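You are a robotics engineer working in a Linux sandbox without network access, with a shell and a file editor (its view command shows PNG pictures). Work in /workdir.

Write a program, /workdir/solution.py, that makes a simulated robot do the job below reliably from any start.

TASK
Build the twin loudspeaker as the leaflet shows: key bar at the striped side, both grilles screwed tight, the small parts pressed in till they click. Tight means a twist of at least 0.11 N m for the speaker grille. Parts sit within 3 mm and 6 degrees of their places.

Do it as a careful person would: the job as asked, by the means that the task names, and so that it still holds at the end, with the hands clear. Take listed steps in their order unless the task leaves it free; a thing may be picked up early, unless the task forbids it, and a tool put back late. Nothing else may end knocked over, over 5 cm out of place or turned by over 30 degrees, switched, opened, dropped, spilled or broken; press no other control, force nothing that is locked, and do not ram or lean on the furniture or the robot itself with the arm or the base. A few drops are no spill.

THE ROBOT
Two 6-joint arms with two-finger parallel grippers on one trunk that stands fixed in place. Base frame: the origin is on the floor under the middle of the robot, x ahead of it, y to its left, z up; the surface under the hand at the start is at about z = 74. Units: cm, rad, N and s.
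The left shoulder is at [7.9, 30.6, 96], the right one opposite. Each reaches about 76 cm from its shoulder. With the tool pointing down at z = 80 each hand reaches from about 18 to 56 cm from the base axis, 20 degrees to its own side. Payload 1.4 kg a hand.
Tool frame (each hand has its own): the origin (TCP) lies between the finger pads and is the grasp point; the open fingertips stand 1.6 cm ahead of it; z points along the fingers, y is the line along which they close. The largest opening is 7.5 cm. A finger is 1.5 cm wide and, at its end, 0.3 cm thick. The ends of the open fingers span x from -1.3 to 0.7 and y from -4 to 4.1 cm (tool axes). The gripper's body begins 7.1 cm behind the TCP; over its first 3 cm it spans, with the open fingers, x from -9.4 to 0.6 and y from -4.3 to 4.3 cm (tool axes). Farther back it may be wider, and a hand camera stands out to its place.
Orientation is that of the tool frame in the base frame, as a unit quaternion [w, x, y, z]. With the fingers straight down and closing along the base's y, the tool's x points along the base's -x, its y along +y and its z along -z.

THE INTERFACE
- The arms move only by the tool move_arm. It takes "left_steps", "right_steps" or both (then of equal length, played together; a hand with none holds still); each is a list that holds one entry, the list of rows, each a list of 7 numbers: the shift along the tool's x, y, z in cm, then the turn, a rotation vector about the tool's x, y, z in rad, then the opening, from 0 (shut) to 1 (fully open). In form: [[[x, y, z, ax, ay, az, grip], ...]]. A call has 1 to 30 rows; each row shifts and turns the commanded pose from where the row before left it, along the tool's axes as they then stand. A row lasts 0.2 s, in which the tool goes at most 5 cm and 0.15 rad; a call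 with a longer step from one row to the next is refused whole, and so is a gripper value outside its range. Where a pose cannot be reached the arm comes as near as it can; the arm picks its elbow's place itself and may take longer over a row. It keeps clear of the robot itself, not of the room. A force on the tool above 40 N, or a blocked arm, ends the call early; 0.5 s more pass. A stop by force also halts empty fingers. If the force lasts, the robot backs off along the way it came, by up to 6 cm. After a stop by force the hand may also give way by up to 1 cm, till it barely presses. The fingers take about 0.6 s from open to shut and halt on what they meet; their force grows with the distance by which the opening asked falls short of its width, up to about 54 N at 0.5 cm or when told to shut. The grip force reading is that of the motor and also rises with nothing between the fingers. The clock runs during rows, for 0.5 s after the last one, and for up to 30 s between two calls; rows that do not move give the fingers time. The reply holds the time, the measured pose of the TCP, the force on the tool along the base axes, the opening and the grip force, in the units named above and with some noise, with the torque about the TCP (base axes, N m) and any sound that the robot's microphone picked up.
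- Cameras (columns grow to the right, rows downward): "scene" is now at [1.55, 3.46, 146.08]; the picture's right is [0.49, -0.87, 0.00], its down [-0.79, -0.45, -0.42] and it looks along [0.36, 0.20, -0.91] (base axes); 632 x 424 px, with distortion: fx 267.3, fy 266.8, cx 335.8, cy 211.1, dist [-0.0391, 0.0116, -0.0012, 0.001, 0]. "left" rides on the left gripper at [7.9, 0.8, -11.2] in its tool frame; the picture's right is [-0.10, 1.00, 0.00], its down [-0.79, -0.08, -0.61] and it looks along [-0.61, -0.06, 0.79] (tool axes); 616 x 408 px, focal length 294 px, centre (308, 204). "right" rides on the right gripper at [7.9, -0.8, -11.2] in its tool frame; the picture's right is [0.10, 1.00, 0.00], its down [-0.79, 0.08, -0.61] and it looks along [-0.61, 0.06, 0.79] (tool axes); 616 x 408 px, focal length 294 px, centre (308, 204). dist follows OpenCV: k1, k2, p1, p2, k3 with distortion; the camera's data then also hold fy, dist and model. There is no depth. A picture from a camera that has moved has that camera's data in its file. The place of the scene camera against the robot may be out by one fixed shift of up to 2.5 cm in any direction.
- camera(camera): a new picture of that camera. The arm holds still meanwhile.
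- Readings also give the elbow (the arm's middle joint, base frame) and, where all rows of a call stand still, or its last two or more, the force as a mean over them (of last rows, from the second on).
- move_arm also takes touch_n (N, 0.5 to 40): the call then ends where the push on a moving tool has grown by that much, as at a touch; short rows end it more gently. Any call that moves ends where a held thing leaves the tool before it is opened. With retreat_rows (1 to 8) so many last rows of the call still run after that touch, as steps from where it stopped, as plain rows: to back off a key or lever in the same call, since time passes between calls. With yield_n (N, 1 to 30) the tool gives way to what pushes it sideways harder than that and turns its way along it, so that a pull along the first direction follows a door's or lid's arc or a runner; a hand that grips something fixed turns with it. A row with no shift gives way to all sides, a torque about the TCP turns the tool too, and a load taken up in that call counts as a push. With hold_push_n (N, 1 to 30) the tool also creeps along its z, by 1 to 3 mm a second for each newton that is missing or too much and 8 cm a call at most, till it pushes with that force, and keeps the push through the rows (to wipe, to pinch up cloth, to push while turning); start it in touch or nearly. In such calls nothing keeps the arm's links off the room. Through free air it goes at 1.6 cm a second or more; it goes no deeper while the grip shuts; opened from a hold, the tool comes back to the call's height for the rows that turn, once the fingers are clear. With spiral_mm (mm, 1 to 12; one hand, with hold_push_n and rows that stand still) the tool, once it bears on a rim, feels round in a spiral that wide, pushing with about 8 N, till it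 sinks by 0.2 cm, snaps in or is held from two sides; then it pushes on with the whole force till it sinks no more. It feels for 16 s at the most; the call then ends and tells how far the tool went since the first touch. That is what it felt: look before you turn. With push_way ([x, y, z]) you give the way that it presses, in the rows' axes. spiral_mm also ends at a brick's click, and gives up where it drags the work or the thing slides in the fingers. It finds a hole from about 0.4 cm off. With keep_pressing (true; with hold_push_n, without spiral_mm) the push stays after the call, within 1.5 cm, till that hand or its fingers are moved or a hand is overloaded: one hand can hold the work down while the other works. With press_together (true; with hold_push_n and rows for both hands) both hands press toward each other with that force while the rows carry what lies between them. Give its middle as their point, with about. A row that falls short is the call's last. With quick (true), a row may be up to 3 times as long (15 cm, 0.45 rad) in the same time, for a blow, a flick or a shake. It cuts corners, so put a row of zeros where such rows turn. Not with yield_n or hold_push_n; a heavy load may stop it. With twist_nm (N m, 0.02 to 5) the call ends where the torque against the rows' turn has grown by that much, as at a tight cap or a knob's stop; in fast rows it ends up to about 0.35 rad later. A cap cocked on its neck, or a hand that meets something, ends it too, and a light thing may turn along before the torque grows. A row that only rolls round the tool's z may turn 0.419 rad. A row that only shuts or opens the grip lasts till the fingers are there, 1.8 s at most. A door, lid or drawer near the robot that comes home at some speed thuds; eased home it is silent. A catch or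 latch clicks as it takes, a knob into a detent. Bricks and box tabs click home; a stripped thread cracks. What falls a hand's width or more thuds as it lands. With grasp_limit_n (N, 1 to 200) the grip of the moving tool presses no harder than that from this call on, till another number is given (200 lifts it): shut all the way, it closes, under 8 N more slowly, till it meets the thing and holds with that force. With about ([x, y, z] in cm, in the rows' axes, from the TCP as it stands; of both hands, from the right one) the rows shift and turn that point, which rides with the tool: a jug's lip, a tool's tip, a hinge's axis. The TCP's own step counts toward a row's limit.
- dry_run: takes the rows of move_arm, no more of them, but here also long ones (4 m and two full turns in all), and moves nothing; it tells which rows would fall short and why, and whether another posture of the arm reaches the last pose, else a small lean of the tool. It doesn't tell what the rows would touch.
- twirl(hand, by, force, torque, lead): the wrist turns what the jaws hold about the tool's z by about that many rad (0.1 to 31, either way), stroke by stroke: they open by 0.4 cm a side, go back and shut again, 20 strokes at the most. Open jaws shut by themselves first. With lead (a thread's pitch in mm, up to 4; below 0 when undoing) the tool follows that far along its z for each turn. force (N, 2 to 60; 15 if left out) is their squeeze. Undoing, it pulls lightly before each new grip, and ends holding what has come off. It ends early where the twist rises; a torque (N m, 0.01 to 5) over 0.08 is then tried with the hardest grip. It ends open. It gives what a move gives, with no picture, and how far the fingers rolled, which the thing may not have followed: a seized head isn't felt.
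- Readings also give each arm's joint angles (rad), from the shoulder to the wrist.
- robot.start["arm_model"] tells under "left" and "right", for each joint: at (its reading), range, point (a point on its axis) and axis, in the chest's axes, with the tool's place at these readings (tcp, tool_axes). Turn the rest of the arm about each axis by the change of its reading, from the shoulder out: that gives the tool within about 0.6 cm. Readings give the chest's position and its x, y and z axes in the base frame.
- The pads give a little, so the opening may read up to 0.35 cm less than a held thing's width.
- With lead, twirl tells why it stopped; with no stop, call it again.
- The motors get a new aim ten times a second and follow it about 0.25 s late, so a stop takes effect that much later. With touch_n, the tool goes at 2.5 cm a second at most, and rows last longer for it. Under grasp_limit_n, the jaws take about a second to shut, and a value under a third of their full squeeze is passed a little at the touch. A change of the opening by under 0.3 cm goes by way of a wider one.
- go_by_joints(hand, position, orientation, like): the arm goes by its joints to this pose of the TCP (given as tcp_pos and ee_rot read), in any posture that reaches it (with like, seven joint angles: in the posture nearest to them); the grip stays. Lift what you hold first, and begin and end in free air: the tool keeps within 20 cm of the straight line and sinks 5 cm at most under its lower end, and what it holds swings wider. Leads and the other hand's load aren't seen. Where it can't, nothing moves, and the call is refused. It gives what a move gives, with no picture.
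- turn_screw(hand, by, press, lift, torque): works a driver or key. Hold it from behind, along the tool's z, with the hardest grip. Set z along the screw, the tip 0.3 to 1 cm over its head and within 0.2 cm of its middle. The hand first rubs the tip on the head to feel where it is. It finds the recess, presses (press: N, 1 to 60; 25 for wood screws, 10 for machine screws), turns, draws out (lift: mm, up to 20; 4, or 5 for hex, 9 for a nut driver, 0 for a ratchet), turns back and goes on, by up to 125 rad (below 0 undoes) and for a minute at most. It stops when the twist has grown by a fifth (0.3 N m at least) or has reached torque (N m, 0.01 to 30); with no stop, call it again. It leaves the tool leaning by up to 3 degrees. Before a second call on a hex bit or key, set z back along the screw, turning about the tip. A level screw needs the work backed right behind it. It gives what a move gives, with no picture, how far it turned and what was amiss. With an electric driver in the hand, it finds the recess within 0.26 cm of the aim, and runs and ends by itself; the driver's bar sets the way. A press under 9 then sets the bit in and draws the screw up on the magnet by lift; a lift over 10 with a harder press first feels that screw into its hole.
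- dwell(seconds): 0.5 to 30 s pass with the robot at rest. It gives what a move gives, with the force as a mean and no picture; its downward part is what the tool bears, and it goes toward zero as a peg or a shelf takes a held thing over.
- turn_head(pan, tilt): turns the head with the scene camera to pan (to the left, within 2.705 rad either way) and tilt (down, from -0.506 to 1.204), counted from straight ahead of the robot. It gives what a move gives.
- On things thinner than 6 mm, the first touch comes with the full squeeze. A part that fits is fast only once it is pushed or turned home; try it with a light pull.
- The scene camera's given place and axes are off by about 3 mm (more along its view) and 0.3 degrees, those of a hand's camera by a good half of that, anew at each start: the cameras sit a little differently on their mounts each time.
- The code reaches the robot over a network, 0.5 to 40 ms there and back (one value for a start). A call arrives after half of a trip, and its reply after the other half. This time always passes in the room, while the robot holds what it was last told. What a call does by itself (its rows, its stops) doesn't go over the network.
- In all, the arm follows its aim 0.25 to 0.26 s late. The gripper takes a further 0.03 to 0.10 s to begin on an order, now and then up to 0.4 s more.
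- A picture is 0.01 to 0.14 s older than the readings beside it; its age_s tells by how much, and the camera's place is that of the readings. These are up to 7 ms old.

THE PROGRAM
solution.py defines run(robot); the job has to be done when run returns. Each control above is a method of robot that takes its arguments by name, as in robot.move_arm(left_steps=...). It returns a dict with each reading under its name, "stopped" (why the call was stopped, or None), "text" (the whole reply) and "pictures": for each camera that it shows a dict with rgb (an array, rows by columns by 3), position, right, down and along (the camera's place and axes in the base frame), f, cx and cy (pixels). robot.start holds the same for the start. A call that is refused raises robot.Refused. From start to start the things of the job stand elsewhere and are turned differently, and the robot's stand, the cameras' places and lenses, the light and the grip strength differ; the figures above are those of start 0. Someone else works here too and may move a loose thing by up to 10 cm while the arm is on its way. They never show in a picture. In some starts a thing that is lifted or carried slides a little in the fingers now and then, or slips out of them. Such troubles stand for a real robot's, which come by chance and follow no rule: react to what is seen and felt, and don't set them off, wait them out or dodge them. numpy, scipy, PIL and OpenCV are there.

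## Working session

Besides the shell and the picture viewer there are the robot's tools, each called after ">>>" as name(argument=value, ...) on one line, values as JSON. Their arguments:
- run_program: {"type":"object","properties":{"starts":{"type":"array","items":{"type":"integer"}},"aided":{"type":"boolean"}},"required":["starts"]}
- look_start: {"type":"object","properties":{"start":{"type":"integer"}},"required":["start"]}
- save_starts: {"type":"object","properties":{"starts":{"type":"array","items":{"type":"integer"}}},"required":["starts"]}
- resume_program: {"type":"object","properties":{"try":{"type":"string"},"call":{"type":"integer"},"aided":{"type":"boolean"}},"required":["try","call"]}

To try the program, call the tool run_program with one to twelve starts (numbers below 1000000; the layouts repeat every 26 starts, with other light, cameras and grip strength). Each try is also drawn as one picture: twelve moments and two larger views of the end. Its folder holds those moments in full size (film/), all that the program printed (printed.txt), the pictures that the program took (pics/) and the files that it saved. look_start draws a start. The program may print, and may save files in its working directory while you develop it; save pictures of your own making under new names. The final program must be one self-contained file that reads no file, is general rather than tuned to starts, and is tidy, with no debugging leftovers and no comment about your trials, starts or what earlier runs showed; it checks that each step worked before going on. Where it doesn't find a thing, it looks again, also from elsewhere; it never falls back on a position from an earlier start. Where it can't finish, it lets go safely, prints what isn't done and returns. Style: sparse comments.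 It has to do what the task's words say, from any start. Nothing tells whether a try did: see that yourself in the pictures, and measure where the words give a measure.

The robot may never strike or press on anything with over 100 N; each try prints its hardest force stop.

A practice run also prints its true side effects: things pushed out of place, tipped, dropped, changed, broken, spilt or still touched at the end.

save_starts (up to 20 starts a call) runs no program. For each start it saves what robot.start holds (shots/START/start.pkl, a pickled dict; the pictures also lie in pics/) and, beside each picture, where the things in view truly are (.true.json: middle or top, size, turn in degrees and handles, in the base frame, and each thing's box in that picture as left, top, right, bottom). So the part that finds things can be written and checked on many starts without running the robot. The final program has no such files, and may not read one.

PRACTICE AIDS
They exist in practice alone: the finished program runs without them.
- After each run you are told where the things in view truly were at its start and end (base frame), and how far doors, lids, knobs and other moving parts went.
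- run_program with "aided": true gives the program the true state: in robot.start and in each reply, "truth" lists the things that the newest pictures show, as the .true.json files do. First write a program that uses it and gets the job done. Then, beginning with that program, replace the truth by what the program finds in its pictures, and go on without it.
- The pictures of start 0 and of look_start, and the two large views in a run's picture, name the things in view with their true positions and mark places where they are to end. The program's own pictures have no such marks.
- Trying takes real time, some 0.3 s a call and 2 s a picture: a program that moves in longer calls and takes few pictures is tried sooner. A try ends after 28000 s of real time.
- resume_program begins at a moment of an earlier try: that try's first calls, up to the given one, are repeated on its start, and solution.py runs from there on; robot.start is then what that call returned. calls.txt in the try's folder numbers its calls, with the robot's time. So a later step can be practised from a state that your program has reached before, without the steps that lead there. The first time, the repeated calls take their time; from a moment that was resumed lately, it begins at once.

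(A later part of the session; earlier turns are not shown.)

```bash
cd /workdir; cat src/d_parts.py src/e_belief.py src/g_things.py
```

```text
# ---------------------------------------------------------------- the parts
# Each frame has its origin under the part's middle. The case's striped side faces -y.

POSTS = [(a * 9.9, b * 4.4) for a in (-1, 1) for b in (1, -1)]
COLLARS = [(-6.4, 1.2), (6.4, 1.2)]
KEYS = {"red": -5.0, "white": -2.2, "yellow": 0.6, "knob": 4.6}
SOCKET = (-2.2, 0.5)
DECK = 4.4


def case_shape():
    S = Shape().paint("teal").box(0, 0, 11.1, 5.6, 0, 0.4)
    for s in (1, -1):
        S.box(0, s * 5.69, 11.3, 0.11, 0, 5).box(s * 11.19, 0, 0.11, 5.8, 0, 5)
    S.pen(1, LIGHT, TEAL).rect(0, 0, 11.28, 5.78, 5, 0.4)
    S.pen(0.7, LIGHT).rect(0, 0, 11.055, 5.555, 5, 0.3, hole=True)
    S.paint(None)
    for x, y in POSTS:
        S.box(x, y, 0.795, 0.795, 0.4, 4.41).pen(1, LIGHT).rect(x, y, 0.795, 0.795, 4.41, 0.25)
        S.pen(1.5, LIGHT).rect(x, y, 0.29, 0.29, 4.41, 0.05, hole=True)
    S.pen(0.7, LIGHT)
    for x, y, u, v, half in ((5, 3.8, 2.79, 1.47, 0.45), (-5, 3.8, 2.79, 1.47, 0.45), (-4.8, -1.4, 3.79, 2.13, 0.7)):
        for a in (1, -1):
            for b in (1, -1):
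                for bar in ((x + a * u, y + b * (v - half + 0.09), 0.09, half),
                            (x + a * (u - half + 0.09), y + b * v, half, 0.09)):
                    S.box(*bar, 0.4, 1.31).rect(*bar, 1.31, 0.1)
    for a in (1, -1):
        S.ring(4.8 + a * 2.7, -1.4 + a * 1.7, 0.29, 0.85)
    return S


def baffle_shape(loose):
    S = Shape().paint("slate")
    holes = [(*c, 1.955) for c in COLLARS] + [(0, 3.3, 1.03), (0, -0.5, 1.03)] + [(*p, 0.32) for p in POSTS]
    S.box(0, 0, 10.94, 5.44, 0.02, 0.48, holes)
    if loose:
        S.pen(1, LIGHT, DARK).rect(0, 0, 10.94, 5.44, 0.48, 0.2).pen(1, DARK).rect(0, 0, 10.94, 5.44, 0.02, 0.2)
    for x, y, r in holes:
        S.pen(1 if r > 1 else 2, LIGHT, DARK if loose else ANY).ring(x, y, r, 0.48, hole=True)
        if loose:
            S.pen(1, DARK).ring(x, y, r, 0.02, hole=True)
    S.pen(0.6, LIGHT)
    for x, y in COLLARS:
        S.drum(x, y, 2.495, 0.48, 0.92, 2.31).ring(x, y, 2.495, 0.92).ring(x, y, 2.31, 0.92, hole=True)
    S.box(0, -3.8, 6.6, 1.2, 0.48, 1.4).rect(0, -3.8, 6.6, 1.2, 1.4, 0.3)
    for name, x in KEYS.items():
        S.pen(2, LIGHT).ring(x, -3.8, 0.32, 1.4, hole=True)
        if name != "knob":
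            S.pen(1.2, LIGHT).ring(x, -3.8, 0.72, 1.4, hole=True).ring(x, -3.8, 0.91, 1.4)
    return S


def pin_shape(paint, cue, r, z0, z1, bevel):
    """A round head on a stem with a ball end."""
    S = Shape(0.12).paint("dim").lump(np.r_[circle(0, 0, 0.25, 0), circle(0, 0, 0.25, z0)])
    S.paint("mirror" if paint == "silver" else paint).drum(0, 0, r - 0.015, z0, z1 - bevel)
    S.paint(paint).drum(0, 0, r - bevel, z1 - bevel, z1 - 0.5 * bevel)
    S.paint(None).drum(0, 0, 0.22, 0.2, z0).drum(0, 0, 0.14, 0.07, 0.2)
    if bevel > 0.1:
        S.pen(1, ANY, cue, rounded=1.55 * bevel).ring(0, 0, r, z1).pen(0.4).ring(0, 0, r - bevel, z1)
        S.pen(0.5, LIGHT, cue).ring(0, 0, r, z1 - bevel)
    else:
        S.pen(1.5, ANY if paint == "silver" else LIGHT, cue).ring(0, 0, r - 0.3 * bevel, z1 - 0.3 * bevel)
    weight = 0.5 if paint == "silver" else 1
    S.pen(weight, ANY, cue, True, 0.03).ring(0, 0, r, z0).pen(weight, cue).flank(0, 0, r, z0, r, z1 - 0.13)
    return S.flank(0, 0, 0.25, 0.2, 0.25, z0).pen(2 * weight, ANY, cue, True, 0.24).ring(0, 0, 0.25, 0)


def tube_shape():
    S = Shape(0.16).paint("orange").drum(0, 0, 0.98, 0, 2.8).turned(1.35, 2.8, 3.4, ORANGE, rounded=0.12)
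    S.pen(1, ORANGE).flank(0, 0, 0.98, 0.1, 0.98, 2.8).pen(1, ANY, ORANGE, True).ring(0, 0, 0.98, 0)
    return S.pen(1, LIGHT).ring(0, 0, 0.825, 3.4, hole=True)


def tweeter_shape():
    S = Shape(0.16).paint("steel").drum(0, 0, 0.98, 0, 1.11).turned(1.35, 1.11, 1.73, ANY, ANY, 0.13)
    S.pen(0.5).flank(0, 0, 0.98, 0.1, 0.98, 1.11).pen(0.5, under=True).ring(0, 0, 0.98, 0)
    S.paint("black").lump(np.r_[circle(0, 0, 0.78, 1.73), circle(0, 0, 0.45, 2.07), [(0, 0, 2.2)]])
    return S.paint(None).drum(0, 0, 0.6, 1.73, 1.98).pen(1.5, LIGHT).ring(0, 0, 0.79, 1.73, hole=True)


def driver_shape():
    S = Shape(0.22).paint("steel").drum(0, 0, 1.28, 0, 1.02).pen(0.5).flank(0, 0, 1.28, 0, 1.28, 1.02).ring(0, 0, 1.28, 0)
    S.paint("black").lump(np.r_[circle(0, 0, 1.3, 1.02), circle(0, 0, 2.06, 2.31)]).turned(2.2, 2.31, 3, DARK)
    S.paint(None).drum(0, 0, 1.28, 1.02, 2.31).drum(0, 0, 1.65, 1.7, 2.31)
    return S.flank(0, 0, 1.3, 1.02, 2.06, 2.31).pen(1, ANY, DARK, True).ring(0, 0, 1.28, 1.02)


def grille_shape():
    return Shape().paint("cream").turned(2.95, 0, 1.0, ANY).drum(0, 0, 2.5, 1.0, 1.12)


def pad_shape():
    return Shape(0.2).paint("foam").block(2.5, 1.2, 0.05, 1.95, ANY, 0.05).pen(0.5).uprights(0, 0, 2.5, 1.2, 0.1, 1.9)


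def battery_shape():
    S = Shape(0.22).paint("blue").block(3.5, 1.86, 0, 1.8, BLUE, 0.55)
    return S.paint("white").box(0, 0, 0.82, 1.22, 1.7, 1.8).pen(1, BLUE).rect(0, 0, 0.82, 1.22, 1.8, hole=True)


def radio_shape():
    S = Shape(0.12).paint("gold").box(0, 0, 0.15, 0.6, 0, 0.6).pen(0.5, ANY, YELLOW, True).rect(0, 0, 0.15, 0.6, 0.03)
    S.paint("red").box(0, 0, 0.92, 1.3, 0.6, 0.7)
    S.pen(1, ANY, RED, True).rect(0, 0, 0.92, 1.3, 0.62).pen(1, ANY, RED).rect(0, 0, 0.92, 1.3, 0.7)
    S.box(0, 0, 0.8, 1.12, 0.7, 1.35).pen(1, LIGHT, RED).rect(0, 0, 0.8, 1.12, 1.35)
    return S.paint("steel").box(0, 0, 0.61, 0.82, 1.35, 1.38).pen(1.5, RED).rect(0, 0, 0.61, 0.82, 1.38, hole=True)


def amplifier_shape():
    S = Shape(0.18).paint("green").box(0, 0, 3.3, 2.3, 0, 0.16)
    S.pen(1, LIGHT, GREEN).rect(0, 0, 3.3, 2.3, 0.16, 0.15).pen(1, ANY, GREEN, True).rect(0, 0, 3.3, 2.3, 0, 0.15)
    S.paint("steel").box(0.5, 0, 1.11, 1.11, 0.16, 1.35).pen(0.6, GREY).rect(0.5, 0, 1.11, 1.11, 0.16)
    S.pen(0.6, LIGHT).rect(0.5, 0, 1.11, 1.11, 1.35)
    S.paint("black").box(*SOCKET, 0.44, 0.95, 0.16, 0.83).pen(1, LIGHT, GREY).rect(*SOCKET, 0.44, 0.95, 0.83)
    S.pen(1, DARK).rect(*SOCKET, 0.44, 0.95, 0.16).pen(1, LIGHT).rect(*SOCKET, 0.17, 0.63, 0.83, 0.02, hole=True)
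    for s in (1, -1):
        S.pen(1.5, GREEN).ring(s * 2.7, s * 1.7, 0.21, 0.16, hole=True)
    for y in (-0.55, -1.52):
        S.drum(2.65, y, 0.36, 0.16, 1.3).pen(0.4, GREY).ring(2.65, y, 0.36, 1.3).flank(2.65, y, 0.36, 0.16, 0.36, 1.3)
    return S


def rack_shape():
    return Shape(0.3).paint("navy").block(10.05, 4.38, 0, 1.17, BLUE)


def leaflet_shape():
    S = Shape().paint("white").lump([(x, y, z) for y in (-21, 21) for x, z in ((0, 0), (15, 24.5), (18, 0))]).paint(None)
    for u in np.arange(12) / 12:
        S.box(9 + 7 * u, 0, 9 - 7 * u, 20.7, 25 * u, 25 * u + 2.1)
    return S


class Kind:
    """period is the turn about z that leaves the part as it was, 0 for a round one.
    A grip is a point between the pads, the way they close (None for any), the width, and how far out on the fingers."""

    def __init__(self, shape, count, period, grips=(), mass=0.01):
        self.shape, self.count, self.period, self.grips, self.mass = shape, count, period, grips, mass
        self.hull = np.concatenate([P for P, _ in shape.lumps])
        self.size = np.ptp(self.hull, axis=0).max()
        bulk = [np.ptp(P, axis=0).prod() for P, _ in shape.lumps]
        self.centre = np.average([P.mean(0) for P, _ in shape.lumps], 0, bulk)
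        self.radius = norm(self.hull - self.centre).max()
        self.skin = np.r_[self.hull, shape.E[::4, :3]] if self.size > 4.5 else self.hull
        self.paints = {colour for _, colour in shape.lumps}
        self.rests = [np.eye(3)]
        for turn, span in ((rx, 181), (ry, 181 if period else 0)):
            ways = [turn(a) for a in np.radians(np.arange(-2, span + 4, 2))]
            high = [((self.centre - self.hull) @ R[2]).max() for R in ways]
            self.rests += [ways[i] for i in range(8, len(ways) - 1) if high[i - 1] > high[i] <= high[i + 1]]

    def resting(self, x, y, R, floor=TABLE):
        """The pose with the centre over x, y and the lowest point on the floor."""
        return Pose(np.r_[[x, y] - (R @ self.centre)[:2], floor - (self.hull @ R[2]).min() * (R[2, 2] < 0.9999)], R)


def kinds():
    def round_kind(shape, count, z, width, out):
        return Kind(shape, count, 0, [((0, 0, z), None, width, out)])

    walls = [((x, s * 5.67, 4.0), PI / 2, 0.25, 0.6) for s in (1, -1) for x in (0, -2, 2, -4, 4, -6, 6)]
    walls += [((s * 11.17, y, 3.7), 0, 0.25, 0.6) for s in (1, -1) for y in (0, -1.5, 1.5)]
    out = {
        "case": Kind(case_shape(), 1, 2 * PI, walls, 0.27),
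        "rack": Kind(rack_shape(), 1, PI),
        "leaflet": Kind(leaflet_shape(), 1, 2 * PI),
        "baffle": Kind(baffle_shape(True), 1, 2 * PI, [((x, -3.8, 1.05), PI / 2, 2.4, 1.15) for x in (0, -1.5, 1.5, -3, 3)], 0.12),
        "pad": Kind(pad_shape(), 2, PI, [((0, 0, 1.5), 0, 5.0, 1.0), ((0, 0, 1.3), PI / 2, 2.4, 0.8)]),
        "battery": Kind(battery_shape(), 1, PI, [((0, 0, 1.0), PI / 2, 3.7, 0.9), ((0, 0, 1.0), 0, 7.0, 0.9)], 0.06),
        "amplifier": Kind(amplifier_shape(), 1, 2 * PI, [((0.5, 0, 0.9), way, 2.2, 1.1) for way in (PI / 2, 0)], 0.02),
        "radio": Kind(radio_shape(), 1, PI, [((0, 0, 1.15), PI / 2, 2.24, 1.33), ((0, 0, 1.15), 0, 1.6, 1.33)]),
        "rivet": round_kind(pin_shape("cream", ANY, 0.695, 1.355, 1.98, 0.14), 4, 1.65, 1.4, 1.2),
        "driver": round_kind(driver_shape(), 2, 2.8, 4.4, 1.33),
        "grille": round_kind(grille_shape(), 2, 0.65, 5.9, 1.2),
        "tube": round_kind(tube_shape(), 1, 3.1, 2.7, 1.2),
        "tweeter": round_kind(tweeter_shape(), 1, 1.42, 2.7, 1.2),
        "knob": round_kind(pin_shape("silver", ANY, 1.06, 0.82, 2.15, 0.07), 1, 1.6, 2.1, 1.05),
    }
    for name, cue in (("yellow", YELLOW), ("white", ANY), ("red", RED)):
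        out[name] = round_kind(pin_shape(name, cue, 0.69, 0.82, 1.55, 0.06), 1, 1.22, 1.4, 1.2)
    return out


KINDS = kinds()
SEATED_BAFFLE = baffle_shape(False)


# ---------------------------------------------------------------- what is believed

class Belief:
    """One Kalman filter over the errors of the arms and cameras and the poses of all things."""

    def __init__(self):
        self.x, self.P, self.things, self.spare = np.zeros(0), np.zeros((0, 0)), [], []

    def restart(self, x, P):
        self.x, self.P, self.things[:], self.spare = x.copy(), P.copy(), [], []

    def block(self, sigma):
        n, m = len(self.x), len(sigma)
        if not self.spare:
            self.x, self.P = np.pad(self.x, (0, m)), np.pad(self.P, (0, m))
        at = self.spare.pop() if self.spare else slice(n, n + m)
        self.reset(at, sigma)
        return at

    def release(self, at):
        self.spare.append(at)

    def reset(self, at, sigma):
        self.P[at] = self.P[:, at] = 0
        self.loosen(at, sigma)

    def loosen(self, at, sigma):
        self.P[at, at] += np.diag(np.square(sigma))

    def loosen_along(self, at, way):
        way = np.pad(way, (0, 3))
        self.P[at, at] += np.outer(way, way)

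    def fade(self, at, keep, sigma):
        self.x[at] *= keep
        self.P[at] *= keep
        self.P[:, at] *= keep
        self.loosen(at, np.asarray(sigma) * np.sqrt(1 - keep ** 2))

    def rows(self, *parts):
        G = np.zeros((len(parts[0][1]), len(self.x)))
        for at, J in parts:
            G[:, at] += J
        return G

    def spread(self, G):
        return G @ self.P @ G.T

    def redefine(self, at, G):
        """From now on the states at stand for G x."""
        self.P[at] = G @ self.P
        self.P[:, at] = self.P @ G.T

    def know(self, G, change, sigma):
        """G x is found to be off by change, give or take sigma."""
        K = self.P @ G.T @ np.linalg.inv(self.spread(G) + np.diag(np.square(sigma)))
        self.update(K @ change, K @ G @ self.P)

    def learn(self, G, S, change, info):
        """G x had the covariance S, and a measurement with that information has moved it by change."""
        K = self.P @ G.T @ np.linalg.inv(S)
        self.update(K @ change, K @ (S - np.linalg.inv(np.linalg.inv(S) + info)) @ K.T)

    def update(self, step, gain):
        self.x += step
        self.P -= (gain + gain.T) / 2
        for thing in self.things:
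            thing.local = thing.local.nudged(self.x[thing.at])
            self.x[thing.at] = 0


def carried(point, to):
    """Maps a small shift and turn about point to the same motion about to."""
    T = np.eye(6)
    T[:3, 3:] = -skew(to - point)
    return T


# ---------------------------------------------------------------- the head and the things

class Head:
    def __init__(self, robot, belief):
        self.robot, self.belief = robot, belief
        self.at = belief.block([1.2, 1.2, 1.2, 0.006, 0.006, 0.006])

    def view(self, pic=None):
        view = View(pic or self.robot.camera(camera="scene")["pictures"]["scene"])
        view.owner = self
        self.place_camera(view)
        return view

    def place_camera(self, view):
        view.cam, view.errors = view.told.nudged(self.belief.x[self.at]), (self.at, np.eye(6))


def lineage(thing):
    return lineage(thing.parent) + [thing] if isinstance(thing.parent, Thing) else [thing]


class Thing:
    """Its pose is kept against its parent: the room, a hand or another thing."""

    def __init__(self, belief, name, pose, spread):
        self.belief, self.name, self.kind = belief, name, KINDS[name]
        self.shape, self.sure, self.fitted, self.clicked, self.astray = self.kind.shape, False, False, False, False
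        self.at, self.lead, self.home, self.turned, self.twists = belief.block(np.ones(6)), 0.0, None, 0.0, []
        self.put(pose, spread)
        belief.things.append(self)

    def __repr__(self):
        return "%s at %.1f, %.1f" % (self.name, *self.centre[:2])

    def put(self, pose, spread, turn=None):
        self.parent, self.local = None, pose
        lean = 0.001 if pose.tilt < 0.01 else 0.04
        turn = turn or min(spread / self.kind.radius, 0.15) * (1 if self.kind.period or lean > 0.01 else 0.05)
        self.belief.reset(self.at, [spread, spread, 0.01 + lean, lean, lean, turn])

    def stir(self, shift, turn, rise=0.0, lean=0.0):
        self.belief.loosen(self.at, [shift, shift, rise, lean, lean, turn])

    @property
    def pose(self):
        return self.local if self.parent is None else self.parent.pose @ self.local

    @property
    def centre(self):
        return self.pose(self.kind.centre)

    def errors(self):
        if self.parent is None:
            return self.belief.rows((self.at, np.eye(6)))
        base = self.parent.pose
        return self.belief.rows((self.at, np.kron(np.eye(2), base.R))) \
            + carried(base.p, base(self.local.p)) @ self.parent.errors()

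    def attach(self, parent):
        pose, G = self.pose, self.errors()
        if parent is not None:
            base = parent.pose
            G = np.kron(np.eye(2), base.R.T) @ (G - carried(base.p, pose.p) @ parent.errors())
            pose = base.inv @ pose
        self.belief.redefine(self.at, G)
        self.parent, self.local = parent, pose

    def expected(self, view):
        """How the thing's apparent pose hangs on the belief, and its covariance."""
        at, A = view.errors
        p = self.pose.p
        G = self.errors() - self.belief.rows((at, carried(view.cam.p, p) @ A))
        ray = p - view.cam.p
        S = self.belief.spread(G) + np.diag(np.square([0.012] * 3 + [0.0012 + 0.025 / self.kind.size ** 2] * 3))
        blur = 0.0012 if self.name in LARGE else (0.003 if self.kind.size > 4.5 else 0.005) * (1 + isinstance(self.parent, Arm))
        S[:3, :3] += np.outer(ray, ray) * (blur * norm(ray) / self.kind.size) ** 2
        return G, S

    def sight(self, view, others=(), least=0.45):
        """Find it in a view near where it is expected."""
        G, S = self.expected(view)
        pose, size = self.pose, self.kind.size
        across = np.linalg.svd([pose.p - view.cam.p])[2][1:]
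        reach = 3 * np.sqrt(np.linalg.eigvalsh(across @ S[:3, :3] @ across.T)[-1]) * view.f[0] / norm(pose.p - view.cam.p)
        info = np.linalg.inv(S)
        if reach < 3.5:
            fit = track(view, self.shape, pose, info, others, (3, 2, 1.5, 1.5))
        else:
            steps = min(int(2 * np.sqrt(S[5, 5]) * size / 1.2), 12)
            turns = np.outer(np.arange(-steps, steps + 1), [0, 0, 0, 0, 0, 1.2 / size])
            fit = seek(view, self.shape, pose, info, min(reach, 70), others, turns)
        if self.name in LARGE and view.dist is None:
            least = max(least, 0.62 if reach > 12 else 0.54)
            if reach > 6 and fit.match < 0.68 and fit.count > 100:
                nudges = np.random.default_rng(0).multivariate_normal(np.zeros(6), 1.5 * S, 20)
                nudges[:, :3] -= nudges[:, :3] @ across.T @ across
                fit = max(fit, seek(view, self.shape, pose, info, min(reach, 70), others, nudges, tries=5), key=lambda f: f.match)
        change = fit.pose.minus(pose)
        fit.surprise = change @ np.linalg.solve(S, change)
        fit.good = fit.match > least and fit.surprise < 40 and fit.count > (25 if self.name in LARGE and reach > 3.5 else 5)
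        return fit

    def accept(self, view, fit):
        G, S = self.expected(view)
        self.belief.learn(G, S, fit.pose.minus(self.pose), fit.info)
        view.owner.place_camera(view)
```

```bash
cd /workdir; cat src/f_arm.py src/h_find.py
```

```text
# ---------------------------------------------------------------- an arm

MOUNT, ZERO, GIVE, STAND, SLACK, WANDER = slice(0, 6), slice(6, 12), slice(12, 18), slice(18, 23), slice(23, 29), slice(29, 35)
WANDER_SIGMA = np.radians([0.07, 0.07, 0.1, 0.12, 0.08, 0.12])
BACKLASH = np.radians([0.125, 0.01, 0.01, 0.02, 0.05, 0.03])
STIFFNESS = np.array([80.0, 80, 80, 10, 10, 10])
SMOOTH = [1, 3, 4]


class Trouble(Exception):
    """A step can't be done as planned."""


class Lost(Exception):
    """A thing isn't where it was thought to be."""


class Arm:
    """Tracks the aim that the robot holds, and models where the hand truly is for a joint reading."""

    def __init__(self, robot, side, belief):
        self.robot, self.side, self.belief = robot, side, belief
        self.at = belief.block(np.r_[0.15, 0.15, 0.18, [0.0025] * 3, 0.016, 0.022, 0.016, 0.05, 0.035, 0.05, 0, 0.003, 0.004, 0.012, 0.012, 0.012,
                                     [0.3] * 3, 0.015, 0.02, 0.35 * BACKLASH, WANDER_SIGMA])
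        self.x[SLACK], self.x[GIVE] = BACKLASH, [0, 0.002, 0.002, 0.011, 0.011, 0.011]
        self.q, self.slack, self.bias, self.drag, self.load = None, np.zeros(6), np.zeros(6), np.zeros(6), 0.0
        self.grip, self.held, self.hold, self.told, self.adrift, self.clicks = 1.0, None, None, [], True, 0
        self.note(robot.start)
        self.aim = self.q.copy()
        self.body, self.room = body_points(side)

    @property
    def x(self):
        return self.belief.x[self.at]

    @property
    def mount(self):
        return cam_mount(self.side).nudged(self.x[MOUNT])

    @property
    def tool(self):
        return self.model(self.q)[0]

    pose = tool

    def errors(self):
        return self.belief.rows((self.at, self.model(self.q)[1]))

    def points(self, width=None, load=None):
        """Points of the hand, and of a load in the tool's frame, with the room that each needs."""
        more = finger_points(self.width if width is None else width)
        if load is not None:
            more = np.r_[more, load]
        return np.r_[self.body, more], np.r_[self.room, np.zeros(len(more))]

    def doubt(self):
        return np.sqrt(np.linalg.eigvalsh(self.belief.spread(self.errors()[:3]))[-1])

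    def torques(self, q):
        pts, axes, tool = chain(self.side, q)
        spots = [(pts[1] + pts[2]) / 2, (pts[2] + pts[3]) / 2, (pts[3] + pts[4]) / 2,
                 tool([-4.4, 0, -15]), tool([-4, 0, -9]), tool.p]
        mass = np.triu(np.ones((6, 6)), -1) * [1.3, 1.0, 0.45, 0.4, 0.7, self.load]
        lever = mass @ spots - mass.sum(1)[:, None] * pts
        return 0.0981 * (lever[:, 0] * axes[:, 1] - lever[:, 1] * axes[:, 0])

    def stand(self):
        x, p = self.x[STAND], shoulder(self.side)
        return Pose(p + x[:3], rotm([x[3], x[4], 0])) @ Pose(-p)

    def bent(self, q):
        x = self.x
        return x[ZERO] + x[GIVE] * self.torques(q) - x[SLACK] * self.slack + x[WANDER]

    def model(self, q):
        """The tool's true pose, and how it changes with the arm's errors."""
        pts, axes, tool = chain(self.side, q + self.bent(q))
        J = np.vstack([np.cross(axes, tool.p - pts).T, axes.T])
        A = np.c_[np.zeros((6, 6)), J, J * self.torques(q), carried(pts[0], tool.p)[:, :5], -J * self.slack, J]
        return self.stand() @ tool, A

    def joints(self, pose, margin=0.03):
        """The readings at which the tool truly has this pose, or None."""
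        true = ik(self.side, self.stand().inv @ pose)
        if true is None:
            return None
        q = true - self.bent(true - self.x[ZERO])
        return q if np.all(q > Q_LO + margin) and np.all(q < Q_HI - margin) and q[2] > BEND + 0.1 + 2 * margin else None

    def note(self, reply):
        q = np.delete(reply[self.side + "_joint angles"], 2)
        self.read = Pose(reply[self.side + "_tcp_pos"],
                         Rotation.from_quat(np.roll(reply[self.side + "_ee_rot"], -1)).as_matrix())
        J = jacobian(self.side, q)
        noise = np.diag(np.square([8, 8, 8, 0.7, 0.7, 0.7]))
        self.moved(q + J.T @ np.linalg.solve(J @ J.T + noise, self.read.minus(fk(self.side, q))))
        self.width, self.force = reply[self.side + "_gripper_width"], np.array(reply[self.side + "_force"])
        self.reply, self.twist = reply, reply[self.side + "_ft_torque"][2]
        sounds = " ".join(line for line in reply["text"].split("\n") if line.startswith("heard"))
        self.clicks += sounds.count("snap") + sounds.count("click") - sounds.count("pop")

    def moved(self, q):
        if self.q is not None:
            step = q - self.q
            self.slack = np.clip(self.slack + step / BACKLASH, -1, 1)
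            at = slice(self.at.start + WANDER.start, self.at.stop)
            self.belief.fade(at, np.exp(-norm(step) / 0.5 - 0.03 * min(norm(step) / 0.005, 1)), WANDER_SIGMA)
        self.q = q

    def view(self, pic=None):
        """A picture of the hand's camera, placed as the model has it."""
        view = View(pic or self.robot.camera(camera=self.side)["pictures"][self.side])
        nominal = cam_mount(self.side)
        self.told.append((self.read.inv @ view.told).minus(nominal))
        read = view.told @ nominal.nudged(np.median(self.told, 0)).inv
        J = jacobian(self.side, self.q)
        self.moved(self.q + J.T @ np.linalg.solve(J @ J.T + np.eye(6) * 0.01, read.minus(fk(self.side, self.q))))
        view.blind, view.owner = gripper_mask(view, self.mount, self.width), self
        self.place_camera(view)
        return view

    def place_camera(self, view):
        tool, A = self.model(self.q)
        view.cam = tool @ self.mount
        A = carried(tool.p, view.cam.p) @ A
        A[:, MOUNT] = np.kron(np.eye(2), tool.R)
        view.errors = self.at, A

    def find_fingers(self, view):
        """Learn how the camera sits on the hand from where it sees the fingers."""
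        blind, view.blind, view.cam = view.blind, np.zeros_like(view.blind), self.mount
        view.blind[284:] = True
        G = self.belief.rows((slice(self.at.start, self.at.start + 6), -carried(view.cam.p, np.zeros(3))))
        S = self.belief.spread(G) + np.diag(np.square([0.015, 0.008, 0.015, 0.001, 0.001, 0.001]))
        fit = seek(view, finger_shape(self.width), Pose(), np.linalg.inv(S), 11, reaches=(4, 3, 2, 1.5, 1.5))
        if fit.match > 0.6:
            self.belief.learn(G, S, fit.pose.minus(Pose()), fit.info)
        view.blind = gripper_mask(view, self.mount, self.width)
        self.place_camera(view)
        return fit.match > 0.6

    def friction(self, q):
        """How far each joint trails its aim."""
        t = np.abs(self.torques(q))
        return np.radians([0.15, 0.1 + 0.068 * t[1], 0.07 + 0.045 * t[2], 0.22 + 0.1 * t[3], 0.3, 0.24]) * (1 + self.drag)

    def spring(self, q, force, point):
        """How far each joint's aim must lie ahead for a point of the tool to exert a force."""
        pts, axes, tool = chain(self.side, q + self.bent(q))
        return np.cross(axes, tool(point) - pts) @ force / 100 / STIFFNESS

    def neutral(self, q):
        """The aim at which the joints rest at q without help from their friction."""
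        if self.held is None:
            return q + self.bias
        return q + self.bias + self.spring(q, 9.81 * self.load * UP, self.held.local(self.held.kind.centre))

    def row(self, a, b, grip):
        step = a.inv @ b
        return [*map(float, step.p), *map(float, rotv(step.R)), float(grip)]

    def send(self, rows, **options):
        """Play rows. Tells whether the robot's aim has followed them all."""
        self.note(self.robot.move_arm(**{self.side + "_steps": [rows]}, **options))
        short = self.reply["stopped"] or "out of reach" in self.reply["text"]
        if short:
            self.aim = self.q.copy()
            self.adrift |= "is now the measured one" not in self.reply["text"]
        if self.held and self.width < max(self.hold.width - 0.6, 0.6 * self.hold.width):
            raise Lost(self.unload(None))
        return not short

    def unload(self, host):
        thing, self.held, self.hold, self.load = self.held, None, None, 0.0
        thing.attach(host)
        return thing

    def play(self, path, speed=1.0, rest=0, **options):
        """Lead the aim through joint positions. Tells whether it got to the last one."""
        path = [np.clip(q, np.maximum(Q_LO + 0.01, [-9, -9, BEND + 0.08, -9, -9, -9]), Q_HI - 0.01) for q in path]
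        rows, pose = [], fk(self.side, self.aim)
        for a, b in zip([self.aim] + path, path):
            v = jacobian(self.side, (a + b) / 2) @ (b - a)
            pace = min(speed, np.interp(min(a[2], b[2]) - BEND, [0.3, 0.7], [0.2, 1]))
            n = int(max(norm(v[:3]) / 4.9, norm(v[3:]) / 0.147, abs(b[2] - a[2]) / 0.2) / pace) + 1
            while True:
                poses = [pose] + [fk(self.side, a + (b - a) * (i + 1) / n) for i in range(n)]
                leg = np.array([self.row(p, r, self.grip) for p, r in zip(poses, poses[1:])])
                if norm(leg[:, :3]).max() < 4.95 * speed and norm(leg[:, 3:6]).max() < 0.149:
                    break
                n += 1
            rows, pose = rows + leg.tolist(), poses[-1]
        rows += [self.row(pose, pose, self.grip)] * rest
        if not all(self.send(rows[i:i + 30], **options) for i in range(0, len(rows), 30)):
            return False
        self.aim = path[-1]
        return True

    def resync(self, q):
        """In free air: give the robot its aim anew. The rows' sum drifts, and some stops leave it unknown."""
        pose = fk(self.side, q)
        try:
            self.note(self.robot.go_by_joints(hand=self.side, position=pose.p.tolist(), like=np.insert(q, 2, 0).tolist(),
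                                              orientation=np.roll(Rotation.from_matrix(pose.R).as_quat(), 1).tolist()))
        except self.robot.Refused:
            return
        self.aim, self.adrift = q, bool(self.reply["stopped"])

    def lead(self, path, **options):
        """Like play, for readings to be reached: the aim runs ahead of them by the joints' friction."""
        aims, way = [], np.clip((self.aim - self.neutral(self.q)) / self.friction(self.q), -1, 1)
        for a, b in zip([self.q] + path, path):
            way = np.clip(way + (b - a) / np.radians(0.1), -1, 1) * (np.abs(b - a) > np.radians(0.03))
            aims.append(self.neutral(b) + way * self.friction(b))
        return self.play(aims, **options)

    def line(self, goal, start=None, step=1.5):
        """Readings along a straight way of the tool, or None."""
        start = start or self.tool
        d = goal.minus(start)
        n = int(max(norm(d[:3]) / step, norm(d[3:]) / 0.14)) + 1
        path = [self.joints(start.nudged(d * (i + 1) / n), 0.0) for i in range(n)]
        return None if any(q is None for q in path) else path

    def poised(self, step):
        """The aim at which the joints are about to take this step, and the others rest."""
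        lag, way = self.aim - self.neutral(self.q), np.sign(step)
        play = self.friction(self.q)
        return self.neutral(self.q) + np.where(step == 0, 0.3 * np.clip(lag, -play, play), way * np.clip(lag * way, play, 2.5 * play))

    def leverage(self, q, point):
        tool, A = self.model(q)
        return carried(tool.p, tool(point)) @ A[:, ZERO]

    def settle(self, goal, within, tries=8, point=(0, 0, 0), turn=0.012):
        """Creep till a point of the tool is within so much of its place. Small errors are left to the wrist."""
        weight = 1 / np.r_[np.zeros(3) + within, np.zeros(3) + turn]
        for left in range(tries, -1, -1):
            miss = np.r_[goal(point) - self.tool(point), goal.minus(self.tool)[3:]] * weight
            if np.abs(miss).max() < 1 or not left:
                break
            step, before = self.fewest_joints(self.leverage(self.q, point) * weight[:, None], miss), self.q
            if not self.play([self.poised(step) + step]):
                raise Trouble("the %s arm was stopped" % self.side)
            way, play = np.sign(step), self.friction(self.q)
            more = np.clip((self.aim - self.neutral(self.q)) / play - way, -0.6, 0.6) * ((self.q - before) * way > 0.002)
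            self.bias = np.clip(self.bias + 0.08 * more * play, -0.5 * play, 0.5 * play)
            self.drag = np.clip(self.drag + 0.12 * more * way, -0.4, 0.8)
        return np.abs(miss).max()

    @staticmethod
    def fewest_joints(J, miss):
        """The step that removes most of the miss, given that each joint that moves lands a little off."""
        scatter = norm(J, 0) * np.radians([0.09, 0.12, 0.3, 0.13, 0.12, 0.12])
        best = np.inf, None
        for n in range(1, 64):
            use = np.array([n >> j & 1 for j in range(6)], bool)
            step = np.zeros(6)
            step[use] = np.linalg.solve(J[:, use].T @ J[:, use] + np.eye(use.sum()) / 0.04 ** 2, J[:, use].T @ miss)
            cost = norm(miss - J @ step) ** 2 + 0.5 * (scatter[use] ** 2).sum()
            if cost < best[0]:
                best = cost, step
        return best[1]

    def glide(self, shift, point):
        """A short straight move of a point of the tool. The elbow, which sticks and jerks, stays out of it."""
        n = int(norm(shift) / 0.3) + 1
        steps = np.zeros((n + 1, 6))
        for i in range(n):
            steps[i + 1] = steps[i]
            steps[i + 1, SMOOTH] += np.linalg.solve(self.leverage(self.q + steps[i], point)[:3, SMOOTH], shift / n)
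        steps *= np.abs(steps[-1]) > np.radians(0.06)
        return self.play(list(self.poised(steps[-1]) + steps))

    def bear(self, force, point):
        """In touch with something: press straight down on it with so many newtons."""
        ahead = self.spring(self.q, -force * UP, point)
        aim = self.neutral(self.q) + ahead + 0.5 * np.clip(ahead, -self.friction(self.q), self.friction(self.q))
        return self.play(list(np.linspace(self.aim, aim, 5)[1:]), rest=1)

    def set_grip(self, width, rest=1, **options):
        self.grip = float(np.clip(width / OPEN, 0, 1))
        return self.send([[0.0] * 6 + [self.grip]] * rest, **options)


# ---------------------------------------------------------------- telling things from the table
# Colours are logarithmic and taken against the table's: brightness from and to, red and blue tint,
# the least and most of that tint, and its scatter.

PAINTS = {
    "teal": (-1.3, 0.1, -0.82, 0.32, 0.5, 1.3, 0.09), "navy": (-1.0, -0.1, -0.37, 0.51, 0.6, 1.2, 0.06),
    "blue": (-0.9, 0.15, -0.62, 0.78, 0.6, 1.15, 0.08), "slate": (-1.3, -0.3, -0.08, 0.25, 0.6, 1.2, 0.04),
    "black": (-2.5, -0.6, -0.07, 0.23, 0.3, 1.4, 0.06), "red": (-1.3, -0.15, 0.9, 0.07, 0.3, 1.3, 0.08),
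    "orange": (-1.5, 0.05, 0.45, -0.55, 0.4, 1.7, 0.1), "yellow": (-0.8, 0.15, 0.13, -0.93, 0.3, 1.25, 0.08),
    "green": (-1.2, -0.2, -0.75, -0.24, 0.4, 1.4, 0.1), "cream": (-0.5, 0.6, -0.015, 0.08, None, 1.2, 0.017),
    "foam": (-0.55, 0.55, -0.03, 0.14, None, 1.15, 0.02), "white": (-0.4, 0.75, -0.04, 0.18, None, 1.1, 0.02),
    "silver": (-0.6, 0.7, -0.095, 0.215, 0.6, 1.25, 0.04), "steel": (-1.15, 0.45, -0.07, 0.19, 0.0, 1.15, 0.035),
    "mirror": (-0.9, 0.2, -0.08, 0.19, 0.0, 1.15, 0.035), "dim": (-1.6, 0.2, -0.03, 0.1, 0.0, 1.5, 0.3),
    "gold": (-1.2, 0.3, 0.2, -0.55, 0.3, 1.3, 0.08), "mirrored table": (-0.9, 0.45, -0.07, 0.19, 0.0, 0.4, 0.04),
}


def fill(image, uv, value=1):
    cv2.fillConvexPoly(image, cv2.convexHull(np.rint(np.clip(uv, -3000, 3000) * 8).astype(np.int32)), value, shift=3)
    return image


def grown(mask, by):
    return cv2.dilate(mask.astype(np.uint8), cv2.getStructuringElement(cv2.MORPH_ELLIPSE, (2 * by + 1,) * 2)) > 0


def ramp(x, lo, hi):
    return np.clip((x - lo) / (hi - lo), 0, 1)


def silhouette(view, kind, pose):
    mask = np.zeros((view.h, view.w), np.uint8)
    for P, _ in kind.shape.lumps:
        Q = view.cam.inv(pose(P))
        if Q[:, 2].max() > 1:
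            fill(mask, view.lens(Q))
    return mask > 0


class Colours:
    """A view's colours against those of the table around."""

    def __init__(self, view, seed):
        L = np.log(view.soft + 6)
        F = np.dstack([L.mean(2), L[..., 0] - L[..., 1], L[..., 2] - L[..., 1]])
        warm = seed & (F[..., 2] < -0.06) & (np.abs(F[..., 1]) < 0.15)
        usual = np.median(F[warm], 0) if warm.sum() > 300 else np.array([4.8, 0.0, -0.19])
        D, limits = F - usual, (0.08, -0.6, 0.6)
        for _ in range(2):
            bare = (norm(D[..., 1:]) < limits[0]) & (D[..., 0] > limits[1]) & (D[..., 0] < limits[2]) & ~view.blind
            sums = cv2.resize(np.dstack([F * bare[..., None], bare]).astype(np.float32), None, fx=0.25, fy=0.25,
                              interpolation=cv2.INTER_AREA)
            sums = cv2.GaussianBlur(sums, (0, 0), 3 if view.dist is not None else 7) + 1e-3 * np.r_[usual, 1].astype(np.float32)
            D, limits = F - cv2.resize(sums[..., :3] / sums[..., 3:], F.shape[1::-1]), (0.045, -0.25, 0.1)
        self.D = D
        tint, light = norm(D[..., 1:]), D[..., 0]
        self.fore = np.max([ramp(tint + 0.04 * np.minimum(light, 0), 0.05, 0.1), ramp(-light, 0.8, 1.1),
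                            ramp(light, 0.1, 0.22) * ramp(D[..., 2], 0.01, 0.035)], 0)

    def fits(self, paint, window=np.s_[:, :]):
        lo, hi, red, blue, least, most, scatter = PAINTS[paint]
        light, tint, way = self.D[window][..., 0], self.D[window][..., 1:], np.array([red, blue], np.float32)
        share = np.clip(tint @ way / (way @ way), np.clip(1.9 * light, 0, 0.85) if least is None else least, most)
        off = norm(tint - share[..., None] * way) / scatter
        return np.exp(-0.5 * (off ** 2 + ((light - np.clip(light, lo, hi)) / 0.12) ** 2))

    def worth(self, paint, window):
        fit, fore = self.fits(paint, window), self.fore[window]
        return (fore * (1.25 * fit - 0.25) + (1 - fore) * (0.9 * fit - 1)).astype(np.float32)


class Guess:
    def __init__(self, name, pose, score, share):
        self.name, self.pose, self.score, self.share, self.match = name, pose, score, share, 0.0

    @property
    def value(self):
        return self.score * (0.3 + self.match)


class Patch:
    """A part of a view in which to try out what stands there."""

    def __init__(self, view, colours, middle, half, hidden):
        self.view, self.colours, self.middle = view, colours, np.asarray(middle, float)
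        self.corner = np.rint(self.middle).astype(int) - half
        self.size = 2 * half + 1
        lo, hi = np.clip(self.corner, 0, [view.w, view.h]), np.clip(self.corner + self.size, 0, [view.w, view.h])
        self.window = np.s_[lo[1]:hi[1], lo[0]:hi[0]]
        self.inner = np.s_[lo[1] - self.corner[1]:hi[1] - self.corner[1], lo[0] - self.corner[0]:hi[0] - self.corner[0]]
        self.open = self.padded(~hidden[self.window])
        self.maps = {}

    def padded(self, image):
        out = np.zeros((self.size, self.size), np.float32)
        out[self.inner] = image
        return out

    def worth(self, paint):
        if paint not in self.maps:
            self.maps[paint] = self.padded(self.colours.worth(paint, self.window)) * self.open
        return self.maps[paint]

    def render(self, kind, pose):
        image, paints = np.zeros((self.size, self.size), np.uint8), sorted(kind.paints)
        order = 1 if pose.inv(self.view.cam.p)[2] > kind.centre[2] else -1
        for P, paint in kind.shape.lumps[::order]:
            uv = self.view.project(pose(P)) - self.corner
            fill(image, uv - 0.4 * unit(uv - uv.mean(0)), paints.index(paint) + 1)
        paints = ["mirrored table" if paint == "mirror" and pose.tilt < 0.3 else paint for paint in paints]
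        return [(paint, (image == i + 1).astype(np.float32)) for i, paint in enumerate(paints)]

    def judge(self, name, pose, slide=0):
        """How much of the picture's colour it explains, at its best shift within slide pixels."""
        layers = self.render(KINDS[name], pose)
        inner = np.s_[slide:self.size - slide, slide:self.size - slide]
        total = sum(cv2.matchTemplate(self.worth(paint), mask[inner], cv2.TM_CCORR) for paint, mask in layers)
        v, u = np.unravel_index(total.argmax(), total.shape)
        centre = pose(KINDS[name].centre)
        pose = pose.shifted(self.view.at_height(self.view.project(centre) + [u - slide, v - slide], centre[2]) - centre)
        whole = sum(mask for _, mask in layers)
        seen = (whole[inner] * self.open[v:v + self.size - 2 * slide, u:u + self.size - 2 * slide]).sum()
        guess = Guess(name, pose, total[v, u], total[v, u] / max(seen, 1))
        guess.seen = seen / max(whole.sum(), 1)
        return guess

    def guesses(self, name, slide, toppled, floor):
        kind, out = KINDS[name], []
        for R in kind.rests[1:] if toppled else kind.rests[:1]:
            level = abs(R[2, 2]) > 0.999
            span = kind.period if level else 2 * PI
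            for yaw in np.arange(0, max(span, 0.1), PI / (16 if kind.size > 10 else 8)):
                high = kind.resting(0, 0, R, floor)(kind.centre)[2]
                out.append(self.judge(name, kind.resting(*self.view.at_height(self.middle, high)[:2], rz(yaw) @ R, floor), slide))
        return out

    def refine(self, guess, others):
        kind = KINDS[guess.name]
        lean = 0.002 if guess.pose.tilt < 0.01 else 0.06
        turn = 0.25 if kind.period or lean > 0.01 else 0.01
        fit = track(self.view, kind.shape, guess.pose, prior_info([0.5, 0.5, 0.06 + lean, lean, lean, turn]), others,
                    (5, 4, 3, 2, 1.5, 1.5) if self.size > 60 else (3, 2, 1.5, 1.5))
        guess = self.judge(guess.name, fit.pose)
        guess.match, guess.fit = fit.match, fit
        return guess


def identify(view, colours, blob, hidden, names, others=(), topple=True, floor=TABLE):
    """The likeliest thing behind a blob of pixels, or None."""
    v, u = np.nonzero(blob)
    middle = np.array([u.mean(), v.mean()])
    scale = view.f[0] / (view.cam.inv(view.at_height(middle, floor + 1))[2])
    area = len(u) / scale ** 2
    shares = {paint: colours.fits(paint, (v, u)).mean() for paint in PAINTS}
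    names = [name for name in names if area > 0.03 * KINDS[name].radius ** 2
             and max(shares[paint] for paint in KINDS[name].paints) > 0.15]
    if not names:
        return None
    slide = int(min(max(np.ptp(u), np.ptp(v)) / 2, 45) + 3)
    patches = {name: Patch(view, colours, middle, int(1.25 * KINDS[name].radius * scale) + slide + 2, hidden) for name in names}
    best = None
    for toppled in (False, True)[:1 + topple]:
        found = sorted((g for name in names for g in patches[name].guesses(name, slide, toppled, floor)), key=lambda g: -g.score)
        for guess in found[:8 if toppled else 4]:
            if guess.score > max(0.7 * found[0].score, 0.6 * best.score if best else 0):
                guess = patches[guess.name].refine(guess, others)
                if best is None or guess.value > best.value * (1.2 if toppled and best.pose.tilt < 0.01 else 1):
                    best = guess
        if best and best.match > 0.7 and best.score > 0.65 * len(u):
            break
    return best
```

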